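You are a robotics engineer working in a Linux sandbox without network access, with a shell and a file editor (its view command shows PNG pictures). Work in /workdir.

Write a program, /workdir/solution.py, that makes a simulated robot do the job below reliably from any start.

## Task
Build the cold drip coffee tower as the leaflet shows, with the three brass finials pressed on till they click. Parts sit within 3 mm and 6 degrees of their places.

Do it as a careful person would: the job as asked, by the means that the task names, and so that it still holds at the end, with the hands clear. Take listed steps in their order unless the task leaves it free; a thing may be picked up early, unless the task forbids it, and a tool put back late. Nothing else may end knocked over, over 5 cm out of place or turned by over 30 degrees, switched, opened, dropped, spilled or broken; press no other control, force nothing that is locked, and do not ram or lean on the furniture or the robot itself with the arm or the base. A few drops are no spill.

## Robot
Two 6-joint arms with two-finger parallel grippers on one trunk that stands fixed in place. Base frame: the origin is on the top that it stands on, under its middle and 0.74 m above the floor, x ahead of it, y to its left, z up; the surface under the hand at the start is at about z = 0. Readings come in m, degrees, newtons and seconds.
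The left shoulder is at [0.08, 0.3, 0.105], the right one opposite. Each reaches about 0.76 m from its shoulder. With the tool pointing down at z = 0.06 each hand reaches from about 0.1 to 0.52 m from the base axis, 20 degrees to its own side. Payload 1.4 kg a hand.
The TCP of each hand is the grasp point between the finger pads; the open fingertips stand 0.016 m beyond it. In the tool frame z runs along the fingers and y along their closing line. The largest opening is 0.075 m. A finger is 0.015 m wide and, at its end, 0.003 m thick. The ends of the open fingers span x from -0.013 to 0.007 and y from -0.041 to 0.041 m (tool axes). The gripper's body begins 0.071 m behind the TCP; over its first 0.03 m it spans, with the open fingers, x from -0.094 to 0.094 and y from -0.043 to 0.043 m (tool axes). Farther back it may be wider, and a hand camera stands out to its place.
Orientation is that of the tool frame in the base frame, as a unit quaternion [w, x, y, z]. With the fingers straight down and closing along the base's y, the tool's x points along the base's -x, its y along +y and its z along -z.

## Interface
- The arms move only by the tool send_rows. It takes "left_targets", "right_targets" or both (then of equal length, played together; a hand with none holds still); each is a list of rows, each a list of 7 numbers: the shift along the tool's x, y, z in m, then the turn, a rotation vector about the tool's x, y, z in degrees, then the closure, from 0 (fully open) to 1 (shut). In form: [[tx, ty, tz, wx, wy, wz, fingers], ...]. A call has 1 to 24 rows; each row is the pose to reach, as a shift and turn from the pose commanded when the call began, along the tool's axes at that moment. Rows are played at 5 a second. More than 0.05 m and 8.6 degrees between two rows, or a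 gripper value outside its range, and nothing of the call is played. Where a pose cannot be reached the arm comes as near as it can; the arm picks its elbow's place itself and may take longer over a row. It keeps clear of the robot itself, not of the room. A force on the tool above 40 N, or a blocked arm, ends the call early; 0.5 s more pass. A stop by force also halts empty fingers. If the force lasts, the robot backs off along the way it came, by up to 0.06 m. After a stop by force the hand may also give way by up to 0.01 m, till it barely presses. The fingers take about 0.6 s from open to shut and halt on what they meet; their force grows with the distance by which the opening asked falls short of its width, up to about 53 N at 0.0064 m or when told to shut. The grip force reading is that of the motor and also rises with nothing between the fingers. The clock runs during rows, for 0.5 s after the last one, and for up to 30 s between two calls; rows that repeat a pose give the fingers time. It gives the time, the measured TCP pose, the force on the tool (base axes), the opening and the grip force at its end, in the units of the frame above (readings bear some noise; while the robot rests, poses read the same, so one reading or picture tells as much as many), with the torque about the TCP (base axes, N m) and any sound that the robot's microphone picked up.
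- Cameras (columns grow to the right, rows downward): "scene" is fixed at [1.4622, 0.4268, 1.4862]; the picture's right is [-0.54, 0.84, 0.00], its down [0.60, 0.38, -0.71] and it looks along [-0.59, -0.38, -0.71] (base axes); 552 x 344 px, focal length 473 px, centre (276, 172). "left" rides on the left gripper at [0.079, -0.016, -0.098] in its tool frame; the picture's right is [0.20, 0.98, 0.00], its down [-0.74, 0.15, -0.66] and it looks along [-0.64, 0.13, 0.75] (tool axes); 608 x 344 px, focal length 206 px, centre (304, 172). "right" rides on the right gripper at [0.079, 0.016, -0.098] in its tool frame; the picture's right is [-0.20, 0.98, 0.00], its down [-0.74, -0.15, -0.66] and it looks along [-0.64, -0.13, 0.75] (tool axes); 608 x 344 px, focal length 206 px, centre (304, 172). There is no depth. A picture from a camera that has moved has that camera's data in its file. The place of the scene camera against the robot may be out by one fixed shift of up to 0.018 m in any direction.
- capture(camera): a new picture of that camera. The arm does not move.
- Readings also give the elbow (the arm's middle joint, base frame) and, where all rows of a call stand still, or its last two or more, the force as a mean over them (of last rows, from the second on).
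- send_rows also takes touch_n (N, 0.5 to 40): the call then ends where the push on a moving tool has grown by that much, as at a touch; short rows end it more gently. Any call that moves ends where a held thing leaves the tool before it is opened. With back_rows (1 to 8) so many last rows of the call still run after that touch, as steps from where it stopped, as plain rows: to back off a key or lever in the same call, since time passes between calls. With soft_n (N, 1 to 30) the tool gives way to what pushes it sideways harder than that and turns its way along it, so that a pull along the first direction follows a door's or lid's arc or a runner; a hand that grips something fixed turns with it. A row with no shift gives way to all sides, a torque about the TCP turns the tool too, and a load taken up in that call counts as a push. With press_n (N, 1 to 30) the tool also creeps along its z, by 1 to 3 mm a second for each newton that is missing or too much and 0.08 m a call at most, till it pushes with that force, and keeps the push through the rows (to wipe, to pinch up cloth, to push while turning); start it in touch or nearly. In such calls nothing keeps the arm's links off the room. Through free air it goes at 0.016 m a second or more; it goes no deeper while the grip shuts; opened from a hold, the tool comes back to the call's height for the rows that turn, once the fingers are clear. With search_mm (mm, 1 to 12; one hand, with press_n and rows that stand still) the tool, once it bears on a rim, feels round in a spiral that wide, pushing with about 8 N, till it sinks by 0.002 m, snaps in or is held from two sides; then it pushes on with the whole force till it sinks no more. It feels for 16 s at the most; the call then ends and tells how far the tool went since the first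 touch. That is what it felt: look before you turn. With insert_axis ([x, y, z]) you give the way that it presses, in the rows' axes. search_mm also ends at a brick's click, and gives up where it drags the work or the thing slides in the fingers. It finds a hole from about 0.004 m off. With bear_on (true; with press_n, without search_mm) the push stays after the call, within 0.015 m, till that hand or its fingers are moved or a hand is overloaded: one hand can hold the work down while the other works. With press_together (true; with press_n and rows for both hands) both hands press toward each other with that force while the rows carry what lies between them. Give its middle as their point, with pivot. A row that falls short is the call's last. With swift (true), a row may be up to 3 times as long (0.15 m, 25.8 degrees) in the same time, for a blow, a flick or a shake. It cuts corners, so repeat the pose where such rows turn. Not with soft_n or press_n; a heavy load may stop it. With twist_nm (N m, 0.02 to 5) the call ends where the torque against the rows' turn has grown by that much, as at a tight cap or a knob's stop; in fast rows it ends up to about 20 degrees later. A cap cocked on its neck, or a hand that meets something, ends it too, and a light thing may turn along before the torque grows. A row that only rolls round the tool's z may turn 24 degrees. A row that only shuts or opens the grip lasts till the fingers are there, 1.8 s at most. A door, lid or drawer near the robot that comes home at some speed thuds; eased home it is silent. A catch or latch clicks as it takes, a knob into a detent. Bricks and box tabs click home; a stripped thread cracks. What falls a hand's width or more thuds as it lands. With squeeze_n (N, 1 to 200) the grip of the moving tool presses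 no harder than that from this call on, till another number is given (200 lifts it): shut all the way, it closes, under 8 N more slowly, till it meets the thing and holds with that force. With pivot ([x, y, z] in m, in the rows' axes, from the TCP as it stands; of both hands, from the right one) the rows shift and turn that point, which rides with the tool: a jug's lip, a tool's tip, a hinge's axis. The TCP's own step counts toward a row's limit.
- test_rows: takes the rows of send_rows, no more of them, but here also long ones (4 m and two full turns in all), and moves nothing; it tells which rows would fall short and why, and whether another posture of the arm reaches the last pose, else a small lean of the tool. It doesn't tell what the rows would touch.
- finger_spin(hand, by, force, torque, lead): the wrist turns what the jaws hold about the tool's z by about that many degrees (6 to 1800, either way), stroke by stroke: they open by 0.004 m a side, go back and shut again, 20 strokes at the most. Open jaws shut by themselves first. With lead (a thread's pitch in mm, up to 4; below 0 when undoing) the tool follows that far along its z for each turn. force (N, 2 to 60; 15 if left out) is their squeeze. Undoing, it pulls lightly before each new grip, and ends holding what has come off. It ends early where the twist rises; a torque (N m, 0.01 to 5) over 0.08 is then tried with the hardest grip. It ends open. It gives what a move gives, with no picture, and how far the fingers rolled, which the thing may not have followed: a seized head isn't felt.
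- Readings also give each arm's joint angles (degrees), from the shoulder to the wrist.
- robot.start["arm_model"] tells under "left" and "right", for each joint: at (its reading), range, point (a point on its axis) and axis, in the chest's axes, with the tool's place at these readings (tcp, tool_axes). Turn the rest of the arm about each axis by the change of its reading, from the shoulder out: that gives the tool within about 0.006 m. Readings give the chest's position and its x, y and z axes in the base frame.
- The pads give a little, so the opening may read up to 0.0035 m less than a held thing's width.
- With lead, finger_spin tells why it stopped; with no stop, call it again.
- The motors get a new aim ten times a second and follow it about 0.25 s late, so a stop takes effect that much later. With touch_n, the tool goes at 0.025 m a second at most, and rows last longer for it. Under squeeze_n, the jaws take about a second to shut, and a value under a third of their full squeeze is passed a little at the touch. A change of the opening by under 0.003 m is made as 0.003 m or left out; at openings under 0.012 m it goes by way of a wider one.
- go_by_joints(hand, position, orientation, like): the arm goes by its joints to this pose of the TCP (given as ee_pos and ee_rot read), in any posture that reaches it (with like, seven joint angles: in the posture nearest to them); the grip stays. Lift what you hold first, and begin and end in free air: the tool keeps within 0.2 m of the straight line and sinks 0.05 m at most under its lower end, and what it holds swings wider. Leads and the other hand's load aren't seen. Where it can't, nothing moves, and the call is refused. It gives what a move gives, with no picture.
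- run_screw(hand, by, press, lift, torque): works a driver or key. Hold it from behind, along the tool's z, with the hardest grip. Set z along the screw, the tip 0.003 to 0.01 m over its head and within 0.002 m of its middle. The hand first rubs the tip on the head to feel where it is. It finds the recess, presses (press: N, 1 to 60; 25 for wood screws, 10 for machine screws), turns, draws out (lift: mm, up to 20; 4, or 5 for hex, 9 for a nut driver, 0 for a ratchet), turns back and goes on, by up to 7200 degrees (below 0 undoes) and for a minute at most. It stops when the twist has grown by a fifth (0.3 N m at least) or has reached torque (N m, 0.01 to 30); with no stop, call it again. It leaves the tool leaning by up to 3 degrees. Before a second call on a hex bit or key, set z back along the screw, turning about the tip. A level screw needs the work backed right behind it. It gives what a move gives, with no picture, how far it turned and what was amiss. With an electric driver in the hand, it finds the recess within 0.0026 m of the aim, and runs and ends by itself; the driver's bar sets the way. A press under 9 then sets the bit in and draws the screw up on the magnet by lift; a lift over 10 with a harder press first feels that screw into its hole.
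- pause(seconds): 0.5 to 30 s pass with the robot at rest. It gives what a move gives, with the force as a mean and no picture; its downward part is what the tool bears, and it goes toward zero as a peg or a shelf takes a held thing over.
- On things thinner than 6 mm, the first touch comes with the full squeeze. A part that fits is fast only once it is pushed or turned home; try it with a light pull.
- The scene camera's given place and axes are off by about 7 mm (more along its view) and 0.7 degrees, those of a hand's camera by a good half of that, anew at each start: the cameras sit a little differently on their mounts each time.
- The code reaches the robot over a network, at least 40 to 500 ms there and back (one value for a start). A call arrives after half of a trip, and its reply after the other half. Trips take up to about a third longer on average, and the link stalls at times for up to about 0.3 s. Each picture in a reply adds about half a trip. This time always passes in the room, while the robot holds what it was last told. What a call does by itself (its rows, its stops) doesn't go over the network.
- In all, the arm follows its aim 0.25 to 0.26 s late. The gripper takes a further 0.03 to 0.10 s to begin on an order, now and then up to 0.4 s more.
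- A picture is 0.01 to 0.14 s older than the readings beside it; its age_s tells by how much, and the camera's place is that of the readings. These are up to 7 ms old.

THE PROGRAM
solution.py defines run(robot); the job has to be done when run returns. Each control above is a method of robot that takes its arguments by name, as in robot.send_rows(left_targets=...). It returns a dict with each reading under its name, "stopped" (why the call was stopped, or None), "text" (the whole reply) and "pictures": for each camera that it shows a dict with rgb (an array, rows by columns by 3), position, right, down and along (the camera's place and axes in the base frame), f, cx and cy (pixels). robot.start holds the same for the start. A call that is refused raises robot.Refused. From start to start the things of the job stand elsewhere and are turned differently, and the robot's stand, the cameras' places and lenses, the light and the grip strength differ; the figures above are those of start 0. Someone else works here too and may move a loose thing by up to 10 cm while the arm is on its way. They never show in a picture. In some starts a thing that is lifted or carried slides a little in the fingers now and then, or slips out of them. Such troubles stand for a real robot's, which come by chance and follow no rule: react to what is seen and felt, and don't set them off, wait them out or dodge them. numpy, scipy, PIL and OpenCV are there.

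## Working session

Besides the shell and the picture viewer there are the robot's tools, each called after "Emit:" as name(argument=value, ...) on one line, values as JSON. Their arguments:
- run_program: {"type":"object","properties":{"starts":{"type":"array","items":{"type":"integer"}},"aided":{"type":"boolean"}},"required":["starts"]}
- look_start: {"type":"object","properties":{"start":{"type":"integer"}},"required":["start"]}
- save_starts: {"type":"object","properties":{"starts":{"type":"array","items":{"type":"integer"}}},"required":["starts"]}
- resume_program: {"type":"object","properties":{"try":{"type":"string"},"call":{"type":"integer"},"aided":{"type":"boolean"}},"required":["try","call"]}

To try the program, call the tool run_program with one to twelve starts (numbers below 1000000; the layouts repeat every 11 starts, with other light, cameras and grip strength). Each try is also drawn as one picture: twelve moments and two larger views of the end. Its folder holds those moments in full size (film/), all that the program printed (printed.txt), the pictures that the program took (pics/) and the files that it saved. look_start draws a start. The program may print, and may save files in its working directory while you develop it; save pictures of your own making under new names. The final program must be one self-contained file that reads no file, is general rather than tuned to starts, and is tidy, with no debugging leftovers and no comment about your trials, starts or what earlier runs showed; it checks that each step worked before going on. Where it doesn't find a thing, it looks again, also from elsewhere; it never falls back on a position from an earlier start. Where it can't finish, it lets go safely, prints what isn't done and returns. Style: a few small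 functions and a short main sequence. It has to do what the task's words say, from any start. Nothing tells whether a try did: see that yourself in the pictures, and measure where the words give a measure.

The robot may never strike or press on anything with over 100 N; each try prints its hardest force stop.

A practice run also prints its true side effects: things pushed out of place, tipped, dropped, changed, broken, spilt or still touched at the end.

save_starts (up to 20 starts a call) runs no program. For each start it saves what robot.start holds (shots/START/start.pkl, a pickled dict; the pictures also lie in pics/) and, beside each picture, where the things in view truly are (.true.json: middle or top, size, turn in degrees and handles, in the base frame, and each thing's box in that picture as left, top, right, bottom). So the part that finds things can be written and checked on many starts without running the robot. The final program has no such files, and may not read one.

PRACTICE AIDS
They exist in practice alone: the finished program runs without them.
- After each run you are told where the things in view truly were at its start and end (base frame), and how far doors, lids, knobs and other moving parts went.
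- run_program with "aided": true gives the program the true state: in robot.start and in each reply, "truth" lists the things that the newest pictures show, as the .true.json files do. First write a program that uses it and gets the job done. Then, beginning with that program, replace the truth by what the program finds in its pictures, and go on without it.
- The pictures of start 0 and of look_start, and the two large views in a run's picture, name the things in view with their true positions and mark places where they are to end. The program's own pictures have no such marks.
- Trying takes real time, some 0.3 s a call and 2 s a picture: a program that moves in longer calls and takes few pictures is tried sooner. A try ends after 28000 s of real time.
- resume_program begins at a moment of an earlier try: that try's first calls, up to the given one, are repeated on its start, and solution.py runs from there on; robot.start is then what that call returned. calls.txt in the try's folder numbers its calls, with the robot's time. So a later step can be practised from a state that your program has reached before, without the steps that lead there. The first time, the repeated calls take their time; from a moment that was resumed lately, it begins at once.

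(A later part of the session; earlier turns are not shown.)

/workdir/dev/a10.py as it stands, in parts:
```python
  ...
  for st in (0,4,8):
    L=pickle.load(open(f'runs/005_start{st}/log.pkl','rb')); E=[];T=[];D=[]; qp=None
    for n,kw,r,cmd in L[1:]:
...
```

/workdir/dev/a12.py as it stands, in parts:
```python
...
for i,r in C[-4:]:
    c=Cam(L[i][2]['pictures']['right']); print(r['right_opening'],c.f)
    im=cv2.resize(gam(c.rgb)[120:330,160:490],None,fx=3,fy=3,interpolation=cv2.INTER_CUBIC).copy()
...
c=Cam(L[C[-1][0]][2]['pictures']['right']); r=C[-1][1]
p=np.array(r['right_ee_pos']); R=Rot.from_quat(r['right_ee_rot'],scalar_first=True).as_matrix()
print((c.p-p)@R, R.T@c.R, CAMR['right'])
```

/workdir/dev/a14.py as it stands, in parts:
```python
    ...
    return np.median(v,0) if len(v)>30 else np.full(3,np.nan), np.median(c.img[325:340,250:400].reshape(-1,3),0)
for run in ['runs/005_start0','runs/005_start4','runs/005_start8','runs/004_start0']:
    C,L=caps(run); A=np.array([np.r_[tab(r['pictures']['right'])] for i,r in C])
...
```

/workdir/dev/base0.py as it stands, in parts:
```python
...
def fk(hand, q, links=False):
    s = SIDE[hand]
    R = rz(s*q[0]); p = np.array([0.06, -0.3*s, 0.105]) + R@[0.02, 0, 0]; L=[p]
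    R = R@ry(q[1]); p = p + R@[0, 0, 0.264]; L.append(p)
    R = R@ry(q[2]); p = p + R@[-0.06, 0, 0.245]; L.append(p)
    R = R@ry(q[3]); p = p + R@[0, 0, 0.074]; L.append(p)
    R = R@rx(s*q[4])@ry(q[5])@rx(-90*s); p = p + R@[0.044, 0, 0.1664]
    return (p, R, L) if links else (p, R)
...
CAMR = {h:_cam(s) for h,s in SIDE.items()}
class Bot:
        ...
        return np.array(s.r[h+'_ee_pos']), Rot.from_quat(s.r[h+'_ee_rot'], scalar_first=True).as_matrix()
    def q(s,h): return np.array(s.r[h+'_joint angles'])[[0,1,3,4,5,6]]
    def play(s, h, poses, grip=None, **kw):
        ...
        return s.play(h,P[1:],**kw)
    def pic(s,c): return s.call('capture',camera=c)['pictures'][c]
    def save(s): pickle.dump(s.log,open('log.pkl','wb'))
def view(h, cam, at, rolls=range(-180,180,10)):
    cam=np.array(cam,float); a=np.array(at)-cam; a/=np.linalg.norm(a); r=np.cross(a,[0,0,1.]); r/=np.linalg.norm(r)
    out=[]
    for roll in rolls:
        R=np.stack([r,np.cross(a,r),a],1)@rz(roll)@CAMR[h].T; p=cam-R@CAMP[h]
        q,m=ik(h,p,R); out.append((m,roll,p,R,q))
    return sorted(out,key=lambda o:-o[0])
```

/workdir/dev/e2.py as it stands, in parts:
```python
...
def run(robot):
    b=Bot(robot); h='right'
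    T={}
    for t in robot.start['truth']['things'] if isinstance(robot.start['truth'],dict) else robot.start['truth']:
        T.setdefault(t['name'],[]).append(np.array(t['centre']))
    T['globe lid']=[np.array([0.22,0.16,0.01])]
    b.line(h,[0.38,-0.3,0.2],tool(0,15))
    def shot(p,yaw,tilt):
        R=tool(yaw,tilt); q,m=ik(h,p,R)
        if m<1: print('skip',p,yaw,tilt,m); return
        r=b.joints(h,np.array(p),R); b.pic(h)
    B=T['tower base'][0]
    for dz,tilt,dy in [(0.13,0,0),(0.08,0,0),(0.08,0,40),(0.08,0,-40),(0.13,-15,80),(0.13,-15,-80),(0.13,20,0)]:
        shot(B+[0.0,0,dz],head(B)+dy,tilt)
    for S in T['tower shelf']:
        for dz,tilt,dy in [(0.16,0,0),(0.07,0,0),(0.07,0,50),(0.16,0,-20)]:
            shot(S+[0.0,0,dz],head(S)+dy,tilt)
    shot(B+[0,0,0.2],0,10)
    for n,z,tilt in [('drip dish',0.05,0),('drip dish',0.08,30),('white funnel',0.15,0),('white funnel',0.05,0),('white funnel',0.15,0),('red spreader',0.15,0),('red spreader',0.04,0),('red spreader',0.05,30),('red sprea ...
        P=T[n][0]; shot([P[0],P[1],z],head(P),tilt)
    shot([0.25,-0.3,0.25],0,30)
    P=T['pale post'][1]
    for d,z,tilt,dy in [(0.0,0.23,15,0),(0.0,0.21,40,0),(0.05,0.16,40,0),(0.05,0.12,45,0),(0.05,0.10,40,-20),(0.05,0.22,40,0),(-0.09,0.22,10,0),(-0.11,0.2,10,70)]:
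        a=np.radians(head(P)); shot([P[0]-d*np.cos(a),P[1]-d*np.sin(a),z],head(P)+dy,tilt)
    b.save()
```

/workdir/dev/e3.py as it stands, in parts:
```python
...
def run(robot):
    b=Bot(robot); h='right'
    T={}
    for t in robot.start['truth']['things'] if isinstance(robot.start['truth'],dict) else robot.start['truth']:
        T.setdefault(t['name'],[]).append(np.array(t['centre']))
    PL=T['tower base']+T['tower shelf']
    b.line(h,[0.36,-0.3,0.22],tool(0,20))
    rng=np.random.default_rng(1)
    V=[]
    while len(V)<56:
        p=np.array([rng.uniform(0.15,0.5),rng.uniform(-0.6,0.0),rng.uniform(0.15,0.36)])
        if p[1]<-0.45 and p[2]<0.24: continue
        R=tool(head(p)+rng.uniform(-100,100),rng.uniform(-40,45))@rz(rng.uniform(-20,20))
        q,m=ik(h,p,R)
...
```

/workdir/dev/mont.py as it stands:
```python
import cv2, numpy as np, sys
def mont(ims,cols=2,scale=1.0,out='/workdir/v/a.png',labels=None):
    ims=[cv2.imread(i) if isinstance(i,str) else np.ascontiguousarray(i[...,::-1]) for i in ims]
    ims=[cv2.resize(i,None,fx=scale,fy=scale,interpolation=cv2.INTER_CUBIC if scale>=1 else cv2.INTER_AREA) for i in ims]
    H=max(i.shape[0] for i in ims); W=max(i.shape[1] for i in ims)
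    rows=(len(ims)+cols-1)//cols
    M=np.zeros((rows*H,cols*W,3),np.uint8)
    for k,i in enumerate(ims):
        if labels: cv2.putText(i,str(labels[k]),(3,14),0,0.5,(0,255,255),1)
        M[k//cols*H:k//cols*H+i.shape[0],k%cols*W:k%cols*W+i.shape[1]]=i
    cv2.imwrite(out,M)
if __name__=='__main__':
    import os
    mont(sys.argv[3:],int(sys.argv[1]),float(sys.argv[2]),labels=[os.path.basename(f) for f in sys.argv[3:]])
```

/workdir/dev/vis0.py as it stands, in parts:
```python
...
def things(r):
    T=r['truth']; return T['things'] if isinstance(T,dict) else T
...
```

```bash
mkdir -p /workdir/src && cd /workdir/src && cat > p1_frames.py <<'E'
"""Builds the cold drip coffee tower with the right hand while the left hand's camera looks on.

The parts are known by their shapes. Their outlines are fitted to the hand cameras' pictures, and one
Kalman filter keeps the places of all parts together with the errors of the arms and cameras.
Lengths are in metres and angles in degrees unless a name or comment says otherwise.
"""
import itertools

import cv2
import numpy as np
from numpy.linalg import inv, norm
from scipy.spatial import ConvexHull
from scipy.spatial.transform import Rotation

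MM = 0.001
RANDOM = np.random.default_rng(0)


class Trouble(Exception):
    """A step did not work."""


# ---------------------------------------------------------------- frames

def shift(x=0.0, y=0.0, z=0.0):
    frame = np.eye(4)
    frame[:3, 3] = x, y, z
    return frame


def turn(axis, angle):
    """Frame, or stack of frames, turned about 'x', 'y' or 'z'."""
    i, j = {'x': (1, 2), 'y': (2, 0), 'z': (0, 1)}[axis]
    frame = np.zeros(np.shape(angle) + (4, 4)) + np.eye(4)
    frame[..., i, i] = frame[..., j, j] = np.cos(np.radians(angle))
    frame[..., j, i] = np.sin(np.radians(angle))
    frame[..., i, j] = -frame[..., j, i]
    return frame


def from_twist(twist):
    """Frame of a shift and a rotation vector in radians."""
    frame = shift(*twist[:3])
    frame[:3, :3] = cv2.Rodrigues(np.array(twist[3:], float))[0]
    return frame


def to_twist(frame):
    return np.r_[frame[:3, 3], Rotation.from_matrix(frame[:3, :3]).as_rotvec()]


def adjoint(frame):
    """Takes a small twist about a frame to the same twist about the origin."""
    matrix = np.kron(np.eye(2), frame[:3, :3])
    matrix[:3, 3:] = np.cross(frame[:3, 3], frame[:3, :3].T).T
    return matrix


def carry(frame, points):
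    return points @ np.swapaxes(frame[..., :3, :3], -1, -2) + frame[..., None, :3, 3]


def unit(vectors):
    return vectors / (norm(vectors, axis=-1, keepdims=True) + 1e-12)


def lean(frame):
    """Angle between a frame's z axis and the vertical."""
    return np.degrees(np.arccos(np.clip(frame[2, 2], -1, 1)))


def spread(across, up, tilt, spin):
    """Standard deviations of a twist, from millimetres and degrees."""
    return np.r_[across * MM, across * MM, up * MM, np.radians([tilt, tilt, spin])]


def pointing(heading, tilt):
    """Tool tilted from straight down toward a heading, jaws level and the camera on the low side."""
    return turn('z', heading) @ turn('y', 180 - tilt)


# ---------------------------------------------------------------- kinematics

JOINTS = [('z', shift(0.06, -0.3, 0.105)), ('y', shift(x=0.02)), ('y', shift(z=0.264)),
          ('y', shift(-0.06, 0, 0.245)), ('x', shift(z=0.074)), ('y', shift())]
FLANGE = turn('x', -90) @ shift(0.044, 0, 0.1664)
LIMITS = np.array([[-148, -88, 2, -88, 2, -118], [173, 118, 175, 88, 178, 118]])
STIFFNESS = np.radians([80, 80, 80, 10, 10, 10])  # N m per degree
MIRROR = {'right': np.eye(4), 'left': np.diag([1.0, -1, 1, 1])}


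def forward(hand, joints):
    """Frames of the six links and of the tool, for one posture or a stack of them."""
    frames = [np.eye(4)]
    for (axis, offset), angle in zip(JOINTS, np.asarray(joints).T):
        frames.append(frames[-1] @ offset @ turn(axis, angle))
    return [MIRROR[hand] @ frame @ MIRROR[hand] for frame in frames[1:] + [frames[-1] @ FLANGE]]


def inverse(hand, tool):
    """Elbow-up joint angles for a tool frame or a stack of them; NaN where there are none."""
    wrist = inv(JOINTS[0][1]) @ MIRROR[hand] @ tool @ MIRROR[hand] @ inv(FLANGE)
    heading = np.degrees(np.arctan2(wrist[..., 1, 3], wrist[..., 0, 3]))
    wrist = turn('z', -heading) @ wrist
    pitch = (np.arctan2(wrist[..., 0, 1], wrist[..., 2, 1]) + np.pi / 2) % (2 * np.pi) - np.pi / 2
    out = wrist[..., 0, 3] - 0.02 - 0.074 * np.sin(pitch)
    up = wrist[..., 2, 3] - 0.074 * np.cos(pitch)
    upper, fore = 0.264, np.hypot(0.06, 0.245)
    cosine = (out ** 2 + up ** 2 - upper ** 2 - fore ** 2) / (2 * upper * fore)
    bend = np.arccos(np.where(abs(cosine) < 0.98, cosine, np.nan))
    shoulder = np.arctan2(out, up) - np.arctan2(fore * np.sin(bend), upper + fore * np.cos(bend))
    elbow = bend + np.arctan2(0.06, 0.245)
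    return np.degrees(np.stack([np.radians(heading), shoulder, elbow, pitch - shoulder - elbow,
                                np.arccos(np.clip(wrist[..., 1, 1], -1, 1)),
                                np.arctan2(wrist[..., 1, 0], -wrist[..., 1, 2])], -1))


def joint_twists(hand, frames):
    """The twist about the origin that one radian of each joint gives the tool, as columns."""
    axes = np.array([frame[:3, 'xyz'.index(axis)] * (1 if axis == 'y' else MIRROR[hand][1, 1])
                     for (axis, _), frame in zip(JOINTS, frames)])
    return np.c_[np.cross([frame[:3, 3] for frame in frames[:6]], axes), axes].T


def gravity_torques(hand, joints):
    frames = forward(hand, joints)
    twists, at = joint_twists(hand, frames), [frame[:3, 3] for frame in frames]
    masses = [(2, 1.4, (at[1] + at[2]) / 2), (3, 1.0, (at[2] + at[3]) / 2), (4, 0.85, at[4]),
              (6, 0.8, (frames[6] @ [-0.04, 0, -0.1, 1])[:3])]
    return sum((np.arange(6) < moved_by) * (np.array([0, 0, -1, -y, x, 0]) @ twists) * 9.81 * mass
               for moved_by, mass, (x, y, _) in masses)


E
cat > p2_shapes.py <<'E'
# ---------------------------------------------------------------- shapes

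class Piece:
    """A convex solid of one material."""

    def __init__(self, material, points):
        hull = ConvexHull(points)
        self.material, self.facets, self.corners = material, hull.equations, points[hull.vertices]
        self.planes = self.facets[np.unique(self.facets.round(6), axis=0, return_index=True)[1]]
        self.middle = (points.min(0) + points.max(0)) / 2
        self.radius = norm(points - self.middle, axis=1).max()
        self.thickness = (-(self.corners @ self.planes[:, :3].T + self.planes[:, 3]).min(0)).min()
        facet, corner = np.nonzero(hull.neighbors > np.arange(len(self.facets))[:, None])
        self.sides = np.stack([facet, hull.neighbors[facet, corner]])
        self.ends = np.stack([points[hull.simplices[facet, (corner + k) % 3]] for k in (1, 2)])

    def outline(self, eye):
        """Ends of the edges that bound the piece as seen from the eye, and a point inside each."""
        facing = self.facets @ np.r_[eye, 1] > 0
        start, end = self.ends[:, facing[self.sides[0]] != facing[self.sides[1]]]
        return start, end, self.corners.mean(0) + 0 * start

    def entry(self, eye, rays):
        """How far along each unit ray the piece is met; infinity where it is missed."""
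        depth = np.full(len(rays), np.inf)
        along = rays @ (self.middle - eye)
        near = (along > -self.radius) & (norm(self.middle - eye) ** 2 - along ** 2 < self.radius ** 2)
        if near.any():
            rate = rays[near] @ self.planes[:, :3].T + 1e-12
            cut = -(self.planes @ np.r_[eye, 1]) / rate
            enter, leave = np.where(rate < 0, cut, 0).max(1), np.where(rate > 0, cut, np.inf).min(1)
            depth[near] = np.where(enter < leave, enter, np.inf)
        return depth

    def distance(self, points):
        """Never more than the distance of each point from the piece; below zero inside."""
        return (points @ self.planes[:, :3].T + self.planes[:, 3]).max(-1)


class Rim:
    """The edge of a round hole in a top face, with the material outside it."""

    def __init__(self, material, radius, z, x=0.0, y=0.0, thickness=0.006):
        self.material, self.thickness, self.middle = material, thickness, np.array([x, y, z])
        self.corners = ring(radius, z) + [x, y, 0]

    def outline(self, eye):
        start = self.corners if unit(eye - self.middle)[2] > 0.25 else self.corners[:0]
        return start, np.roll(start, 1, 0), 2 * start - self.middle


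class Shape:
    def __init__(self, pieces, rims=()):
        self.pieces, self.rims = pieces, list(rims)
        self.corners = np.concatenate([piece.corners for piece in pieces])
        self.low, self.high = self.corners.min(0), self.corners.max(0)
        self.middle = (self.low + self.high) / 2
        self.radius = norm(self.corners - self.middle, axis=1).max()

    def distance(self, points):
        return np.min([piece.distance(points) for piece in self.pieces], axis=0)


def ring(radius, z, sides=32):
    angles = np.arange(sides) * 2 * np.pi / sides
    return np.c_[radius * np.cos(angles), radius * np.sin(angles), np.full(sides, z)]


def lathe(material, *profile):
    """A turned piece from (radius, height) pairs in millimetres."""
    sides = 32 if max(radius for radius, _ in profile) > 12 else 20
    return Piece(material, np.concatenate([ring(radius, z, sides) for radius, z in profile]) * MM)


def block(material, *boxes):
    """The hull of boxes, each given as ranges of x, y and z in millimetres."""
    return Piece(material, np.array([c for box in boxes for c in itertools.product(*box)], float) * MM)


def plate(corner, thickness, middle):
    """A rounded triangle with a hole in each corner and a wide one in the middle."""
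    arcs = [hole @ turn('z', angle) @ shift(x=corner) for hole in HOLES for angle in range(-60, 61, 24)]
    points = np.array([[*arc[:2, 3], z] for arc in arcs for z in (0, thickness)])
    rims = [Rim('walnut', 0.0058, thickness, *hole[:2, 3]) for hole in HOLES]
    return Shape([Piece('walnut', points)], rims + [Rim('walnut', middle, thickness)])


def finger(side):
    """One finger, on the given side of its pad's face."""
    tip, neck, shoulder, root = [((x0, x1), (0, side * y), (z, z)) for x0, x1, y, z in FINGER]
    return Shape([block('hand', tip, neck), block('hand', neck, shoulder, root)])


FINGER = [(-3, 3, 2, 16), (-16, 3, 6, -6), (-45, 3, 25, -48), (-50, 3, 25, -58)]
HOLES = [turn('z', angle) @ shift(x=0.067) for angle in (0, 120, 240)]
SHAPES = {
    'base': plate(0.028, 0.024, 0.042),
    'shelf': plate(0.0215, 0.012, 0.0205),
    'rack': Shape([block('oak', ((-99, 99), (-73, 73), (0, 22)))]),
    'drip dish': Shape([lathe('steel', (40.5, 0), (40.5, 16))]),
    'carafe': Shape([lathe('glass', (32, 0), (35, 4), (35, 52), (25, 72)), lathe('glass', (25, 72), (25, 88))]),
    'funnel': Shape([lathe('white', (20, 0), (20, 8)), lathe('white', (26, 8), (26, 24))]),
    'pale post': Shape([lathe('brass', (5, 0), (5, 14)), lathe('oak', (9, 14), (9, 139)),
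                        lathe('brass', (5, 139), (5, 162), (3, 165))]),
    'coffee cylinder': Shape([lathe('glass', (19, 0), (19, 10)), lathe('glass', (19, 10), (28, 19), (28, 95))]),
    'filter': Shape([lathe('steel', (24.5, 0), (24.5, 3)), lathe('steel', (2.5, 3), (2.5, 50)),
                     lathe('black', (6.5, 50), (6.5, 62))]),
    'spreader': Shape([lathe('red', (23, 0), (23, 6)), lathe('red', (28, 6), (28, 19))]),
    'dark post': Shape([lathe('ebony', (9, 0), (9, 113)), lathe('brass', (5, 113), (5, 134), (3, 137))]),
    'finial': Shape([lathe('brass', (10, 0), (10, 18), (6, 26), (1, 28))]),
    'globe': Shape([lathe('glass', (19, 0), (19, 10)),
                    lathe('glass', (19, 10), (33, 20), (41.5, 40), (41.5, 52), (35, 70), (26, 80)),
                    lathe('glass', (26, 80), (27, 98))]),
    'lid': Shape([lathe('black', (22, 0), (22, 6)), lathe('black', (27, 6), (27, 17))]),
    'needle': Shape([lathe('steel', (2, 0), (2, 106)), lathe('brass', (10, 106), (10, 122))]),
}
FINGERS = {side: finger(side) for side in (-1, 1)}
PALM = Shape([block('hand', ((-92, 4), (-62, 62), (-88, -56))), block('hand', ((-75, -12), (-30, 30), (-195, -88)))])


E
cat > p3_belief.py <<'E'
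# ---------------------------------------------------------------- what is believed

class Belief:
    """Mean and covariance of everything that is estimated."""

    def __init__(self, size=260):
        self.mean, self.cov, self.used = np.zeros(size), np.zeros((size, size)), 0
        self.pose, self.jacobian = np.eye(4), np.zeros((6, size))

    def claim(self, sigma):
        slot = slice(self.used, self.used + len(sigma))
        self.used = slot.stop
        self.forget(slot, sigma)
        return slot

    def forget(self, slot, sigma, keep=0.0):
        """Keeps a share of the entries' values and lets them relax toward the given spread."""
        keep = keep + np.zeros(len(sigma))
        self.mean[slot] *= keep
        self.cov[slot] *= keep[:, None]
        self.cov[:, slot] *= keep
        self.loosen(slot, sigma * np.sqrt(1 - keep ** 2))

    def loosen(self, slot, sigma):
        self.cov[slot, slot] += np.diag(np.square(sigma))


class Thing:
    """A rigid thing. It rides on its parent (the belief stands for the room), off by an estimated twist."""

    def __init__(self, belief, kind, shape=None):
        self.belief, self.kind, self.shape = belief, kind, shape or SHAPES.get(kind)
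        self.slot, self.parent = belief.claim(np.zeros(6)), None

    def put(self, parent, pose, sigma, pivot=None):
        """Starts the estimate afresh. The spread is taken about the pivot, an upright frame by default."""
        pivot = shift(*pose[:3, 3]) if pivot is None else pivot
        self.parent, self.pivot, self.rest = parent, inv(parent.pose) @ pivot, inv(pivot) @ pose
        self.belief.forget(self.slot, sigma)

    def loosen(self, sigma):
        self.belief.loosen(self.slot, sigma)

    @property
    def anchor(self):
        return self.parent.pose @ self.pivot @ from_twist(self.belief.mean[self.slot])

    @property
    def pose(self):
        return self.anchor @ self.rest

    @property
    def jacobian(self):
        """The thing's twist about the origin for a change in each entry of the belief."""
        jacobian, axes = self.parent.jacobian.copy(), self.parent.pose @ self.pivot
        axes[:3, 3] = self.anchor[:3, 3]
        jacobian[:, self.slot] = adjoint(axes)
        return jacobian


class Arm:
    """An arm whose joints truly stand off their readings, by a fixed part, a sag and some play."""
    OFFSET = np.array([0, -0.5, 1.0, 2.5, 0, 0])
    FIXED = np.r_[0.6, 0.8, 1.5, 1.5, 0.8, 1.0,  0, 0.1, 0.2, 0.5, 1.0, 0.1,  0, 0.3, 0, 0.1, 0.5, 0.3]
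    PLAY = np.array([0.25, 0.25, 0.2, 0.25, 0.4, 0.4])

    def __init__(self, belief, hand, reply):
        self.belief, self.hand, self.name, self.joints, self.cached = belief, hand, hand, None, (None, None)
        self.errors = belief.claim(np.r_[self.FIXED, self.PLAY])
        self.stand = belief.claim(np.array([8, 4, 5]) * MM)
        self.lens = belief.claim([0.007, 1.0, 1.0])
        self.camera, self.palm = Thing(belief, 'camera'), Thing(belief, 'palm', PALM)
        self.fingers = {side: Thing(belief, 'finger', FINGERS[side]) for side in (-1, 1)}
        self.read(reply)
        self.camera.put(self, self.pose @ MIRROR[hand] @ MOUNT @ np.diag([MIRROR[hand][1, 1], 1, 1, 1]),
                        spread(4, 4, 0.4, 0.4))
        self.palm.put(self, self.pose, np.zeros(6))
        self.picture = reply['pictures'][hand]

    def read(self, reply):
        joints = np.array(reply[self.hand + '_joint angles'])[[0, 1, 3, 4, 5, 6]]
        if self.joints is not None:
            travel = abs(joints - self.joints)
            self.belief.forget(slice(self.errors.stop - 6, self.errors.stop), self.PLAY,
                               np.exp(-travel / 8 - 0.06 * (travel.max() > 0.15)))
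        self.joints, self.opening = joints, reply[self.hand + '_opening']
        self.terms = self.error_terms(joints)
        for side, thing in self.fingers.items():
            thing.put(self, self.pose @ shift(y=side * self.opening / 2), [0, 0.15 * MM, 0, 0, 0, 0], self.pose)

    def error_terms(self, joints):
        load = gravity_torques(self.hand, joints)
        return np.hstack([np.diag(term) for term in (np.ones(6), load, np.tanh(load / 0.1), np.ones(6))])

    @property
    def true_joints(self):
        return self.joints + self.OFFSET + self.terms @ self.belief.mean[self.errors]

    @property
    def base(self):
        return shift(*self.belief.mean[self.stand] + [0.008, 0, -0.004])

    @property
    def links(self):
        key = np.r_[self.true_joints, self.belief.mean[self.stand]].tobytes()
        if key != self.cached[0]:
            self.cached = key, [self.base @ frame for frame in forward(self.hand, self.true_joints)]
        return self.cached[1]

    @property
    def pose(self):
        return self.links[-1]

    @property
    def jacobian(self):
        jacobian = self.belief.jacobian.copy()
        jacobian[:, self.errors] = np.radians(joint_twists(self.hand, self.links)) @ self.terms
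        jacobian[:3, self.stand] = np.eye(3)
        return jacobian


MOUNT = shift(0.079, 0.016, -0.098) @ turn('z', 101.54) @ turn('x', -41.03)


E
cd /workdir && cat > dev/t1.py <<'E'
import sys; sys.path.insert(0,'/workdir/dev')
import base0 as B
exec(open('/workdir/src/p1_frames.py').read()+open('/workdir/src/p2_shapes.py').read()+open('/workdir/src/p3_belief.py').read())
np.set_printoptions(precision=4,suppress=True,linewidth=200)
q=np.array([20,10,90,40,70,30.])
for h in MIRROR:
    p,R=B.fk(h,q); T=forward(h,q)[-1]; print(abs(T[:3,3]-p).max(),abs(T[:3,:3]-R).max(),inverse(h,T))
    print((MIRROR[h] @ MOUNT @ np.diag([MIRROR[h][1, 1], 1, 1, 1]))[:3,:3]-B.CAMR[h])
    J=joint_twists(h,forward(h,q))
    print(abs(np.array([to_twist(forward(h,q+np.degrees(1e-6)*d)[-1]@inv(T))/1e-6 for d in np.eye(6)]).T-J).max(), gravity_torques(h,q))
E
python3 dev/t1.py
```

```text
2.7755575615628914e-17 2.7755575615628914e-16 [20. 10. 90. 40. 70. 30.]
[[-0.0001 -0.      0.0001]
 [-0.     -0.0001 -0.0001]
 [ 0.      0.      0.    ]]
2.3418801936569977e-07 [ 0.      7.8756  6.3691  1.0604  0.1478 -0.0172]
2.7755575615628914e-17 2.7755575615628914e-16 [20. 10. 90. 40. 70. 30.]
[[ 0.0001 -0.      0.0001]
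 [-0.      0.0001  0.0001]
 [ 0.      0.      0.    ]]
2.3418801936569977e-07 [ 0.      7.8756  6.3691  1.0604  0.1478 -0.0172]
```

```bash
cd /workdir/src && python3 - <<'E'
s=open('p3_belief.py').read()
s=s.replace("self.stand = belief.claim(np.array([8, 4, 5]) * MM)","self.stand = belief.claim(spread(6, 5, 0.15, 0))")
s=s.replace("return shift(*self.belief.mean[self.stand] + [0.008, 0, -0.004])","return shift(0.008, 0, -0.004) @ from_twist(self.belief.mean[self.stand])")
s=s.replace("jacobian[:3, self.stand] = np.eye(3)","jacobian[:, self.stand] = np.eye(6)")
open('p3_belief.py','w').write(s)
E
cat > p4_vision.py <<'E'
# ---------------------------------------------------------------- seeing

# Mean and spread of log(red / green), log(blue / green) and log(brightness), each against the table's.
COLOURS = {
    'table': ((0, 0, 0), (0.04, 0.04, 0.35)),
    'walnut': ((0.45, -0.40, -0.3), (0.12, 0.15, 0.6)),
    'oak': ((0.30, -0.50, 0.0), (0.08, 0.16, 0.5)),
    'ebony': ((0.30, -0.25, -1.0), (0.13, 0.13, 0.5)),
    'brass': ((0.33, -0.95, -0.2), (0.12, 0.4, 0.6)),
    'red': ((1.0, -0.15, -0.5), (0.3, 0.15, 0.5)),
    'white': ((0.12, -0.15, 0.3), (0.06, 0.08, 0.4)),
    'steel': ((0.10, -0.07, 0.0), (0.07, 0.07, 0.6)),
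    'black': ((0.12, -0.10, -0.95), (0.08, 0.08, 0.45)),
    'hand': ((0.12, -0.08, -1.2), (0.09, 0.09, 0.5)),
    'glass': ((-0.05, -0.10, 0.0), (0.07, 0.07, 0.35)),
}
MATERIALS = list(COLOURS)
SHADES, SHADE_SPREADS = np.array(list(COLOURS.values())).transpose(1, 0, 2)
GLASS = MATERIALS.index('glass')


def sample(image, pixels):
    """Interpolated values of an image at any array of (column, row) places."""
    flat = pixels.reshape(-1, 2).astype(np.float32)
    grid = np.pad(flat, ((0, -len(flat) % 512 + 512), (0, 0))).reshape(-1, 512, 2)
    values = cv2.remap(image, grid, None, cv2.INTER_LINEAR, borderMode=cv2.BORDER_REPLICATE)
    return values.reshape(-1, 3)[:len(flat)].reshape(pixels.shape[:-1] + (3,))


def likeness(colour, material):
    return 1 / (1 + (np.square((colour - SHADES[material]) / SHADE_SPREADS[material]).sum(-1) / 6) ** 2)


def support(inner, outer, material):
    """From 0 to 1, how well two colours pass for a material's edge and whatever lies beyond it."""
    step = np.square((inner - outer) / [0.06, 0.06, 0.15]).sum(-1)
    tinted = (norm((outer - [-0.12, -0.17, 0])[..., :2], axis=-1) - norm((inner - [-0.12, -0.17, 0])[..., :2], axis=-1))
    step = np.where(material == GLASS, np.square(np.maximum(tinted, 0) / 0.02), step)
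    return step / (1 + step) * np.where(material == GLASS, 1, likeness(inner, material))


class View:
    """A picture from a hand's camera; it holds as long as that arm has not moved."""

    def __init__(self, scene, arm, picture):
        self.scene, self.arm, self.belief, self.picture = scene, arm, scene.belief, picture
        self.rgb = cv2.GaussianBlur(picture['rgb'].astype(np.float32), (0, 0), 0.7)
        self.size = np.array(self.rgb.shape[1::-1])
        if arm.table_colour is None:
            arm.table_colour = self.table_colour()
        logs = np.log((self.rgb + 8) / (arm.table_colour + 8)).astype(np.float32)
        self.colour = np.dstack([logs[..., 0] - logs[..., 1], logs[..., 2] - logs[..., 1], logs.mean(-1)])

    def table_colour(self):
        pixels, depth = self.project(np.mgrid[0.1:0.5:0.01, -0.6:0.4:0.01, 0:1].reshape(3, -1).T)
        rgb = sample(self.rgb, pixels[self.within(pixels, depth)])
        return np.median(rgb[(rgb[:, 2] > 1.08 * rgb[:, 0]) & (rgb[:, 2] > 70)], axis=0)

    @property
    def lens(self):
        zoom, *off = self.belief.mean[self.arm.lens]
        return self.picture['f'] * (1 + zoom), np.array([self.picture['cx'], self.picture['cy']]) - 0.5 + off

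    def project(self, points):
        focal, centre = self.lens
        local = carry(inv(self.arm.camera.pose), points)
        return centre + focal * local[..., :2] / np.maximum(local[..., 2:], 1e-3), local[..., 2]

    def within(self, pixels, depth, border=4):
        return (depth > 0.02) & ((pixels > border) & (pixels < self.size - 1 - border)).all(-1)

    def hits(self, pixels, solids):
        """For each piece that some pixel's ray meets: its owner, the piece and the distances."""
        (focal, centre), camera = self.lens, self.arm.camera.pose
        rays = unit(np.c_[(pixels - centre) / focal, np.ones(len(pixels))])
        for owner, shape, pose in solids:
            seen_from = inv(pose) @ camera
            eye, local = seen_from[:3, 3], rays @ seen_from[:3, :3].T
            if (local @ (shape.middle - eye)).max() ** 2 > norm(shape.middle - eye) ** 2 - shape.radius ** 2:
                for piece in shape.pieces:
                    yield owner, piece, piece.entry(eye, local)

    def contour(self, thing, spacing=3.5):
        """Points on the thing's visible outline: place, pixel, outward normal, material, room inside."""
        pose, camera, focal = thing.pose, self.arm.camera.pose, self.lens[0]
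        eye, found = (inv(pose) @ camera)[:3, 3], []
        for number, part in enumerate(thing.shape.pieces + thing.shape.rims):
            start, end, inside = part.outline(eye)
            lengths = focal * norm(unit(start - eye) - unit(end - eye), axis=1)
            places = np.arange(spacing / 2, lengths.sum(), spacing)
            edge = np.searchsorted(lengths.cumsum(), places)
            points = end[edge] + (start - end)[edge] * ((lengths.cumsum()[edge] - places) / lengths[edge])[:, None]
            normals = np.cross(start - eye, end - eye)[edge]
            normals *= np.sign((normals * (eye - inside[edge])).sum(1, keepdims=True))
            found.append(np.c_[points, normals, np.tile([MATERIALS.index(part.material), part.thickness, number],
                                                        (len(edge), 1))])
        found = np.concatenate(found)
        points = carry(pose, found[:, :3])
        pixels, depth = self.project(points)
        normals = unit((found[:, 3:6] @ pose[:3, :3].T @ camera[:3, :3])[:, :2])
        material, room = found[:, 6].astype(int), found[:, 7] * focal / np.maximum(depth, 0.02) / 2
        keep = self.within(pixels, depth)
        if keep.any():
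            keep[keep] = self.unhidden(thing, found[keep, 8], material[keep], pixels[keep], normals[keep],
                                       norm(points[keep] - camera[:3, 3], axis=1))
        return points[keep], pixels[keep], normals[keep], material[keep], room[keep]

    def unhidden(self, thing, number, material, pixels, normals, distance):
        """Leaves out what is covered, and edges that have their own material beyond them."""
        probes = np.concatenate([pixels + step * normals for step in (0, -3, 3)])
        keep, on_rim = np.ones(len(pixels), bool), number >= len(thing.shape.pieces)
        for owner, piece, depth in self.hits(probes, self.scene.solids()):
            at, inside, beyond = depth.reshape(3, -1)
            own = owner is thing and number == thing.shape.pieces.index(piece)
            blends = (material == MATERIALS.index(piece.material)) & ~on_rim & np.isfinite(beyond)
            covers = (at < distance - 0.0007) | (np.minimum(inside, beyond) < distance - 0.012)
            keep &= own | ~(blends | covers & (piece.material != 'glass' or (material == GLASS) & (owner is not thing)))
        return keep

    def unknowns(self, thing):
        """Independent ways, one standard deviation each, in which the belief may be wrong about this sight."""
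        apart = adjoint(inv(thing.anchor)) @ (thing.jacobian - self.arm.camera.jacobian)
        effect = np.r_[apart * np.r_[1, 1, 1, 0.1, 0.1, 0.1][:, None], np.eye(len(self.belief.mean))[self.arm.lens] * MM]
        variance, axes = np.linalg.eigh(effect @ self.belief.cov @ effect.T)
        keep = variance > 1e-13
        return self.belief.cov @ effect.T @ axes[:, keep] / np.sqrt(variance[keep])

    def motion(self, thing, points, ways):
        """How far each point's pixel moves for each of the ways."""
        camera, focal = self.arm.camera.pose, self.lens[0]
        twists = adjoint(inv(camera)) @ (thing.jacobian - self.arm.camera.jacobian) @ ways
        local = carry(inv(camera), points)
        speed = twists[:3] + np.cross(twists[3:].T, local[:, None]).transpose(0, 2, 1)
        slope, lens = (local[:, :2] / local[:, 2:])[..., None], ways[self.arm.lens]
        return focal * ((speed[:, :2] - slope * speed[:, 2:]) / local[:, 2:, None] + slope * lens[0]) + lens[1:]

    def backing(self, pixels, normals, material, room, reach):
        inner = sample(self.colour, pixels - np.clip(room, 0.5, reach)[:, None] * normals)
        return support(inner, sample(self.colour, pixels + reach * normals), material)

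    def rough_fit(self, thing, ways):
        """Searches the ways by random trials of shrinking spread for the best backed outline."""
        points, pixels, normals, material, room = self.contour(thing)
        pick = RANDOM.permutation(len(points))[:110]
        motion = self.motion(thing, points[pick], ways)
        variance, axes = np.linalg.eigh(np.einsum('nik,nil->kl', motion, motion) / len(pick))
        scale, axes = np.sqrt(variance[variance > 0.4]), axes[:, variance > 0.4]
        if not len(scale):
            return np.zeros(ways.shape[1])
        count = int(np.clip(60 * np.prod(1 + scale / 2), 150, 5000))
        trials = RANDOM.normal(size=(count, len(scale))) * RANDOM.uniform(0.5, 1.7, (count, 1))
        for reach in [np.clip(scale.max() * share, 2, 6) for share in (0.5, 0.35, 0.2)] + [2, 1.5]:
            moved = pixels[pick] + (motion @ axes @ trials.T).transpose(2, 0, 1)
            backing = self.backing(moved, normals[pick], material[pick], room[pick], reach).mean(1)
            best = trials[np.argsort(np.square(trials).sum(1) / 2 - backing * min(len(points), 150) * 0.7)[:25]]
            jitter = RANDOM.normal(size=(300, len(scale))) * np.minimum(reach * 0.35 / scale, 0.5)
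            trials = np.r_[best, np.tile(best, (12, 1)) + jitter]
        return axes @ best[0]

    def edges(self, pixels, normals, material, room, reach):
        """Offset of the likeliest edge along each normal, to a fraction of a pixel, and its backing."""
        steps = np.arange(-reach, reach + 0.01, 0.5)
        line = pixels + steps[:, None, None] * normals
        backing = self.backing(line, normals, material, room, 2)
        contrast = sample(self.rgb, line - np.clip(room, 0.5, 2)[:, None] * normals) - sample(self.rgb, line + 2 * normals)
        slope = ((sample(self.rgb, line - normals / 2) - sample(self.rgb, line + normals / 2)) * unit(contrast)).sum(-1)
        best = (backing * np.sqrt(np.maximum(slope, 0)) * np.exp(-0.3 * (steps[:, None] / reach) ** 2)).argmax(0)
        each, near = np.arange(len(best)), np.arange(-1.5, 1.51, 0.25)
        line = pixels + (steps[best] + near[:, None])[..., None] * normals
        slope = ((sample(self.rgb, line - normals / 2) - sample(self.rgb, line + normals / 2))
                 * contrast[best, each]).sum(-1)
        slope = np.maximum(slope - 0.5 * slope.max(0), 0) + 1e-9
        return steps[best] + near @ slope / slope.sum(0), backing[best, each]

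    def fit(self, thing, need=0.45, learn=True):
        """Fits the thing's outline and returns the share of it that was found, or None if it is out of sight.

        The belief takes the result only if that share is as high as needed.
        """
        if len(self.contour(thing)[0]) < 10:
            return None
        belief, prior, ways = self.belief, self.belief.mean.copy(), self.unknowns(thing)
        state, share = np.r_[self.rough_fit(thing, ways), 0], 0.0
        for reach, width in ((3, 1.2), (2, 0.7), (1.5, 0.5)):
            belief.mean = prior + ways @ state[:-1]
            points, pixels, normals, material, room = self.contour(thing)
            if len(points) < 10:
                belief.mean = prior
                return 0.0
            offset, backing = self.edges(pixels, normals, material, room, reach)
            rows = np.c_[np.einsum('ni,nik->nk', normals, self.motion(thing, points, ways)), np.full(len(points), 0.25)]
            wanted = offset + rows[:, :-1] @ state[:-1]
            for _ in range(4):
                miss = wanted - rows @ state
                weight = backing ** 2 / (1 + (miss / width) ** 2) / (0.35 ** 2 * (1 + len(points) / 30))
                certainty = np.eye(len(state)) + rows.T @ (rows * weight[:, None])
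                state = np.linalg.solve(certainty, rows.T @ (weight * wanted))
            share = np.mean((abs(wanted - rows @ state) < 0.8) & (backing > 0.35))
        belief.mean = prior
        if share >= need and learn:
            belief.mean = prior + ways @ state[:-1]
            belief.cov -= ways @ (np.eye(len(state)) - inv(certainty))[:-1, :-1] @ ways.T
        return share


E
cat > p5_scene.py <<'E'
# ---------------------------------------------------------------- the scene

class Scene:
    def __init__(self, reply):
        self.belief = Belief()
        self.arms = {hand: Arm(self.belief, hand, reply) for hand in MIRROR}
        self.things = []

    def add(self, kind):
        self.things.append(Thing(self.belief, kind))
        return self.things[-1]

    def solids(self):
        own = [thing for arm in self.arms.values() for thing in (arm.palm, *arm.fingers.values())]
        return [(thing, thing.shape, thing.pose) for thing in self.things + own if thing.parent]


E
sed -i 's/        self.picture = reply\[.pictures.\]\[hand\]/        self.table_colour = None/' p3_belief.py
cat > /workdir/dev/lib.py <<'E'
import sys, os, glob, pickle, time
sys.path.insert(0,'/workdir/dev'); os.chdir('/workdir')
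for _f in sorted(glob.glob('/workdir/src/p*.py')): exec(compile(open(_f).read(),_f,'exec'))
np.set_printoptions(precision=4,suppress=True,linewidth=200)
from mont import mont
def overlay(view,things,S=2,crop=None,gamma=0.8,marks=True):
    im=cv2.resize((255*(view.picture['rgb']/255.)**gamma).astype(np.uint8),None,fx=S,fy=S,interpolation=cv2.INTER_CUBIC)
    for t in things:
        if not t.parent: continue
        P,uv,n,m,room=view.contour(t)
        if not len(P): continue
        off,b=view.edges(uv,n,m,room,1.5)
        for p,o,bb in zip(uv,off,b):
            c=(0,255,0) if abs(o)<0.8 and bb>0.35 else (255,0,0)
            cv2.circle(im,tuple((((p+0.5)*S-0.5)*16).astype(int).tolist()),int(16*(0.6 if S<3 else 1)),c,-1,cv2.LINE_AA,4)
    if crop is not None: x0,y0,x1,y1=[int(v*S) for v in crop]; im=im[max(y0,0):y1,max(x0,0):x1]
    return im
KIND={'tower base':'base','tower shelf':'shelf','drip dish':'drip dish','small carafe':'carafe','white funnel':'funnel','pale post':'pale post','dark post':'dark post','coffee cylinder':'coffee cylinder','steel filter':'filter','red spreader':'spreader','water globe':'globe','globe lid':'lid','drip needle':'needle','brass finial':'finial'}
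def truth_pose(t):
    k=KIND.get(t['name'])
    if k is None: return None,None
    c=np.array(t['centre']); T=shift(c[0],c[1],t['foot_top_z'][0])
    if k in('base','shelf'): T=T@turn('z',t['yaw']+90)@shift(x=-0.01675)
    return k,T
def tlist(r):
    T=r['truth']; return T['things'] if isinstance(T,dict) else T
def replay(run):
    """yields (index, merged reply, hand, picture) for captures; calls on_read for moves"""
    L=pickle.load(open(run+'/log.pkl','rb')); return L
E
cd /workdir && cat > dev/t2.py <<'E'
from lib import *
L=replay('runs/005_start0')
sc=Scene(L[0][2]); arm=sc.arms['right']
for t in tlist(L[0][2]):
    k,T=truth_pose(t); sc.add(k).put(sc.belief,T,spread(0.4,0,0,0.4 if k in('base','shelf') else 0))
v=View(sc,arm,L[0][2]['pictures']['right']); print(arm.table_colour)
ims=[]; n=0
for i,(name,kw,r,cmd) in enumerate(L[1:]):
    if 'right_ee_pos' in r: arm.read(r)
    if name=='capture':
        t0=time.time(); v=View(sc,arm,r['pictures']['right'])
        res=[v.fit(t) for t in sc.things if t.kind in('base','shelf')]
        print(i,[None if x is None else round(x,2) for x in res],round(time.time()-t0,2),sc.belief.mean[arm.errors][:6],sc.belief.mean[arm.camera.slot]*1000)
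        if n in(0,1,2,20,40,73): ims.append(overlay(v,sc.things+list(arm.fingers.values()),S=2))
        n+=1
mont(ims,2,0.8)
E
python3 dev/t2.py | awk 'NR<12||NR%8==0'
```

```text
[112.1915 127.5552 141.5912]
2 [np.float64(0.98), np.float64(0.96), np.float64(0.95)] 0.13 [ 0.1294  0.1476 -0.3336  0.9646 -0.2654 -0.0042] [1.4282 0.3906 2.7591 0.7504 0.2052 0.3216]
4 [np.float64(0.85), np.float64(0.94), np.float64(0.98)] 0.06 [-0.0039 -0.2582 -0.1734  1.092  -0.0508  0.0944] [ 1.6262 -0.342   2.4583 -0.9326 -0.0423  0.0364]
6 [np.float64(0.74), np.float64(0.94), np.float64(0.95)] 0.07 [ 0.0584 -0.5308 -0.1059  1.1134  0.0684  0.1952] [ 0.0031 -0.784   3.9197 -0.6971 -1.7959 -0.3811]
8 [np.float64(0.87), np.float64(0.98), np.float64(0.96)] 0.07 [ 0.0069 -0.4317 -0.0298  0.9668  0.1799  0.2049] [-0.0964 -1.0031  3.8345  0.26   -1.9395 -0.5512]
10 [np.float64(0.77), np.float64(0.99), np.float64(0.98)] 0.06 [ 0.0023 -0.4361  0.0037  0.8052  0.1881  0.1733] [-0.5045 -1.2131  4.3071 -0.0471 -2.2636 -0.5761]
12 [np.float64(0.83), np.float64(0.98), np.float64(0.96)] 0.06 [-0.098  -0.4622 -0.1714  0.8369  0.1462  0.126 ] [-1.5516 -1.5206  4.4725 -0.077  -3.4928 -0.5828]
14 [np.float64(0.77), np.float64(0.91), np.float64(0.97)] 0.06 [-0.0838 -0.3259 -0.2672  0.9317  0.2068  0.1449] [-2.5536 -1.9689  4.8873  0.6968 -3.4432 -1.0721]
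16 [np.float64(0.9), np.float64(0.93), np.float64(0.97)] 0.06 [-0.1042 -0.2554 -0.313   0.9281  0.2421  0.1092] [-2.6058 -2.0749  4.8656  1.3761 -3.7403 -1.1233]
19 [np.float64(0.87), np.float64(0.91), np.float64(0.97)] 0.06 [-0.0515 -0.2308 -0.2656  0.8954  0.2505  0.1448] [-2.6095 -2.0424  4.7928  0.9637 -3.7954 -1.1853]
22 [np.float64(0.86), np.float64(0.87), np.float64(0.96)] 0.06 [-0.0784 -0.2382 -0.2875  0.9144  0.2606  0.1382] [-2.6183 -2.1118  4.7697  1.1324 -3.7444 -1.2513]
32 [None, np.float64(0.97), np.float64(0.95)] 0.07 [-0.1886 -0.2508 -0.147   0.8202  0.0761  0.0215] [-1.3481 -1.6637  5.568  -0.1509 -1.7366 -0.6103]
50 [np.float64(0.93), np.float64(0.99), np.float64(0.98)] 0.05 [-0.1043 -0.2846 -0.4384  1.1988  0.049   0.1155] [-0.4745 -2.1204  4.445  -0.2049  0.2066 -0.8647]
68 [None, np.float64(0.98), np.float64(0.99)] 0.05 [-0.1234 -0.2636 -0.1002  1.1925  0.1033  0.1037] [-0.303  -2.4149  5.4578  0.8731  0.2883 -1.1117]
85 [np.float64(0.69), np.float64(0.96), np.float64(1.0)] 0.07 [ 0.0085 -0.314  -0.2984  1.5642  0.042   0.2756] [-0.2187 -2.6216  4.5768  2.8382  0.8687 -1.5843]
102 [np.float64(0.79), None, np.float64(0.99)] 0.07 [-0.005  -0.2716 -0.2828  1.5474  0.0158  0.2707] [-0.4851 -2.6079  4.3794  3.1334  0.5666 -1.5713]
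120 [np.float64(0.79), np.float64(0.96), np.float64(1.0)] 0.07 [-0.021  -0.2632 -0.5037  1.5825  0.0321  0.2625] [-0.2255 -2.3965  4.3812  3.7591  1.6573 -1.5039]
138 [np.float64(0.74), np.float64(0.95), np.float64(0.81)] 0.06 [-0.0494 -0.2532 -0.5212  1.6113 -0.0324  0.2504] [-0.3173 -2.4736  4.0709  2.9443  2.3874 -1.3368]
156 [None, np.float64(0.96), np.float64(0.88)] 0.05 [-0.0329 -0.2453 -0.6396  1.6622 -0.0833  0.2632] [ 0.0854 -2.6604  3.5162  2.382   4.6007 -1.3264]
```

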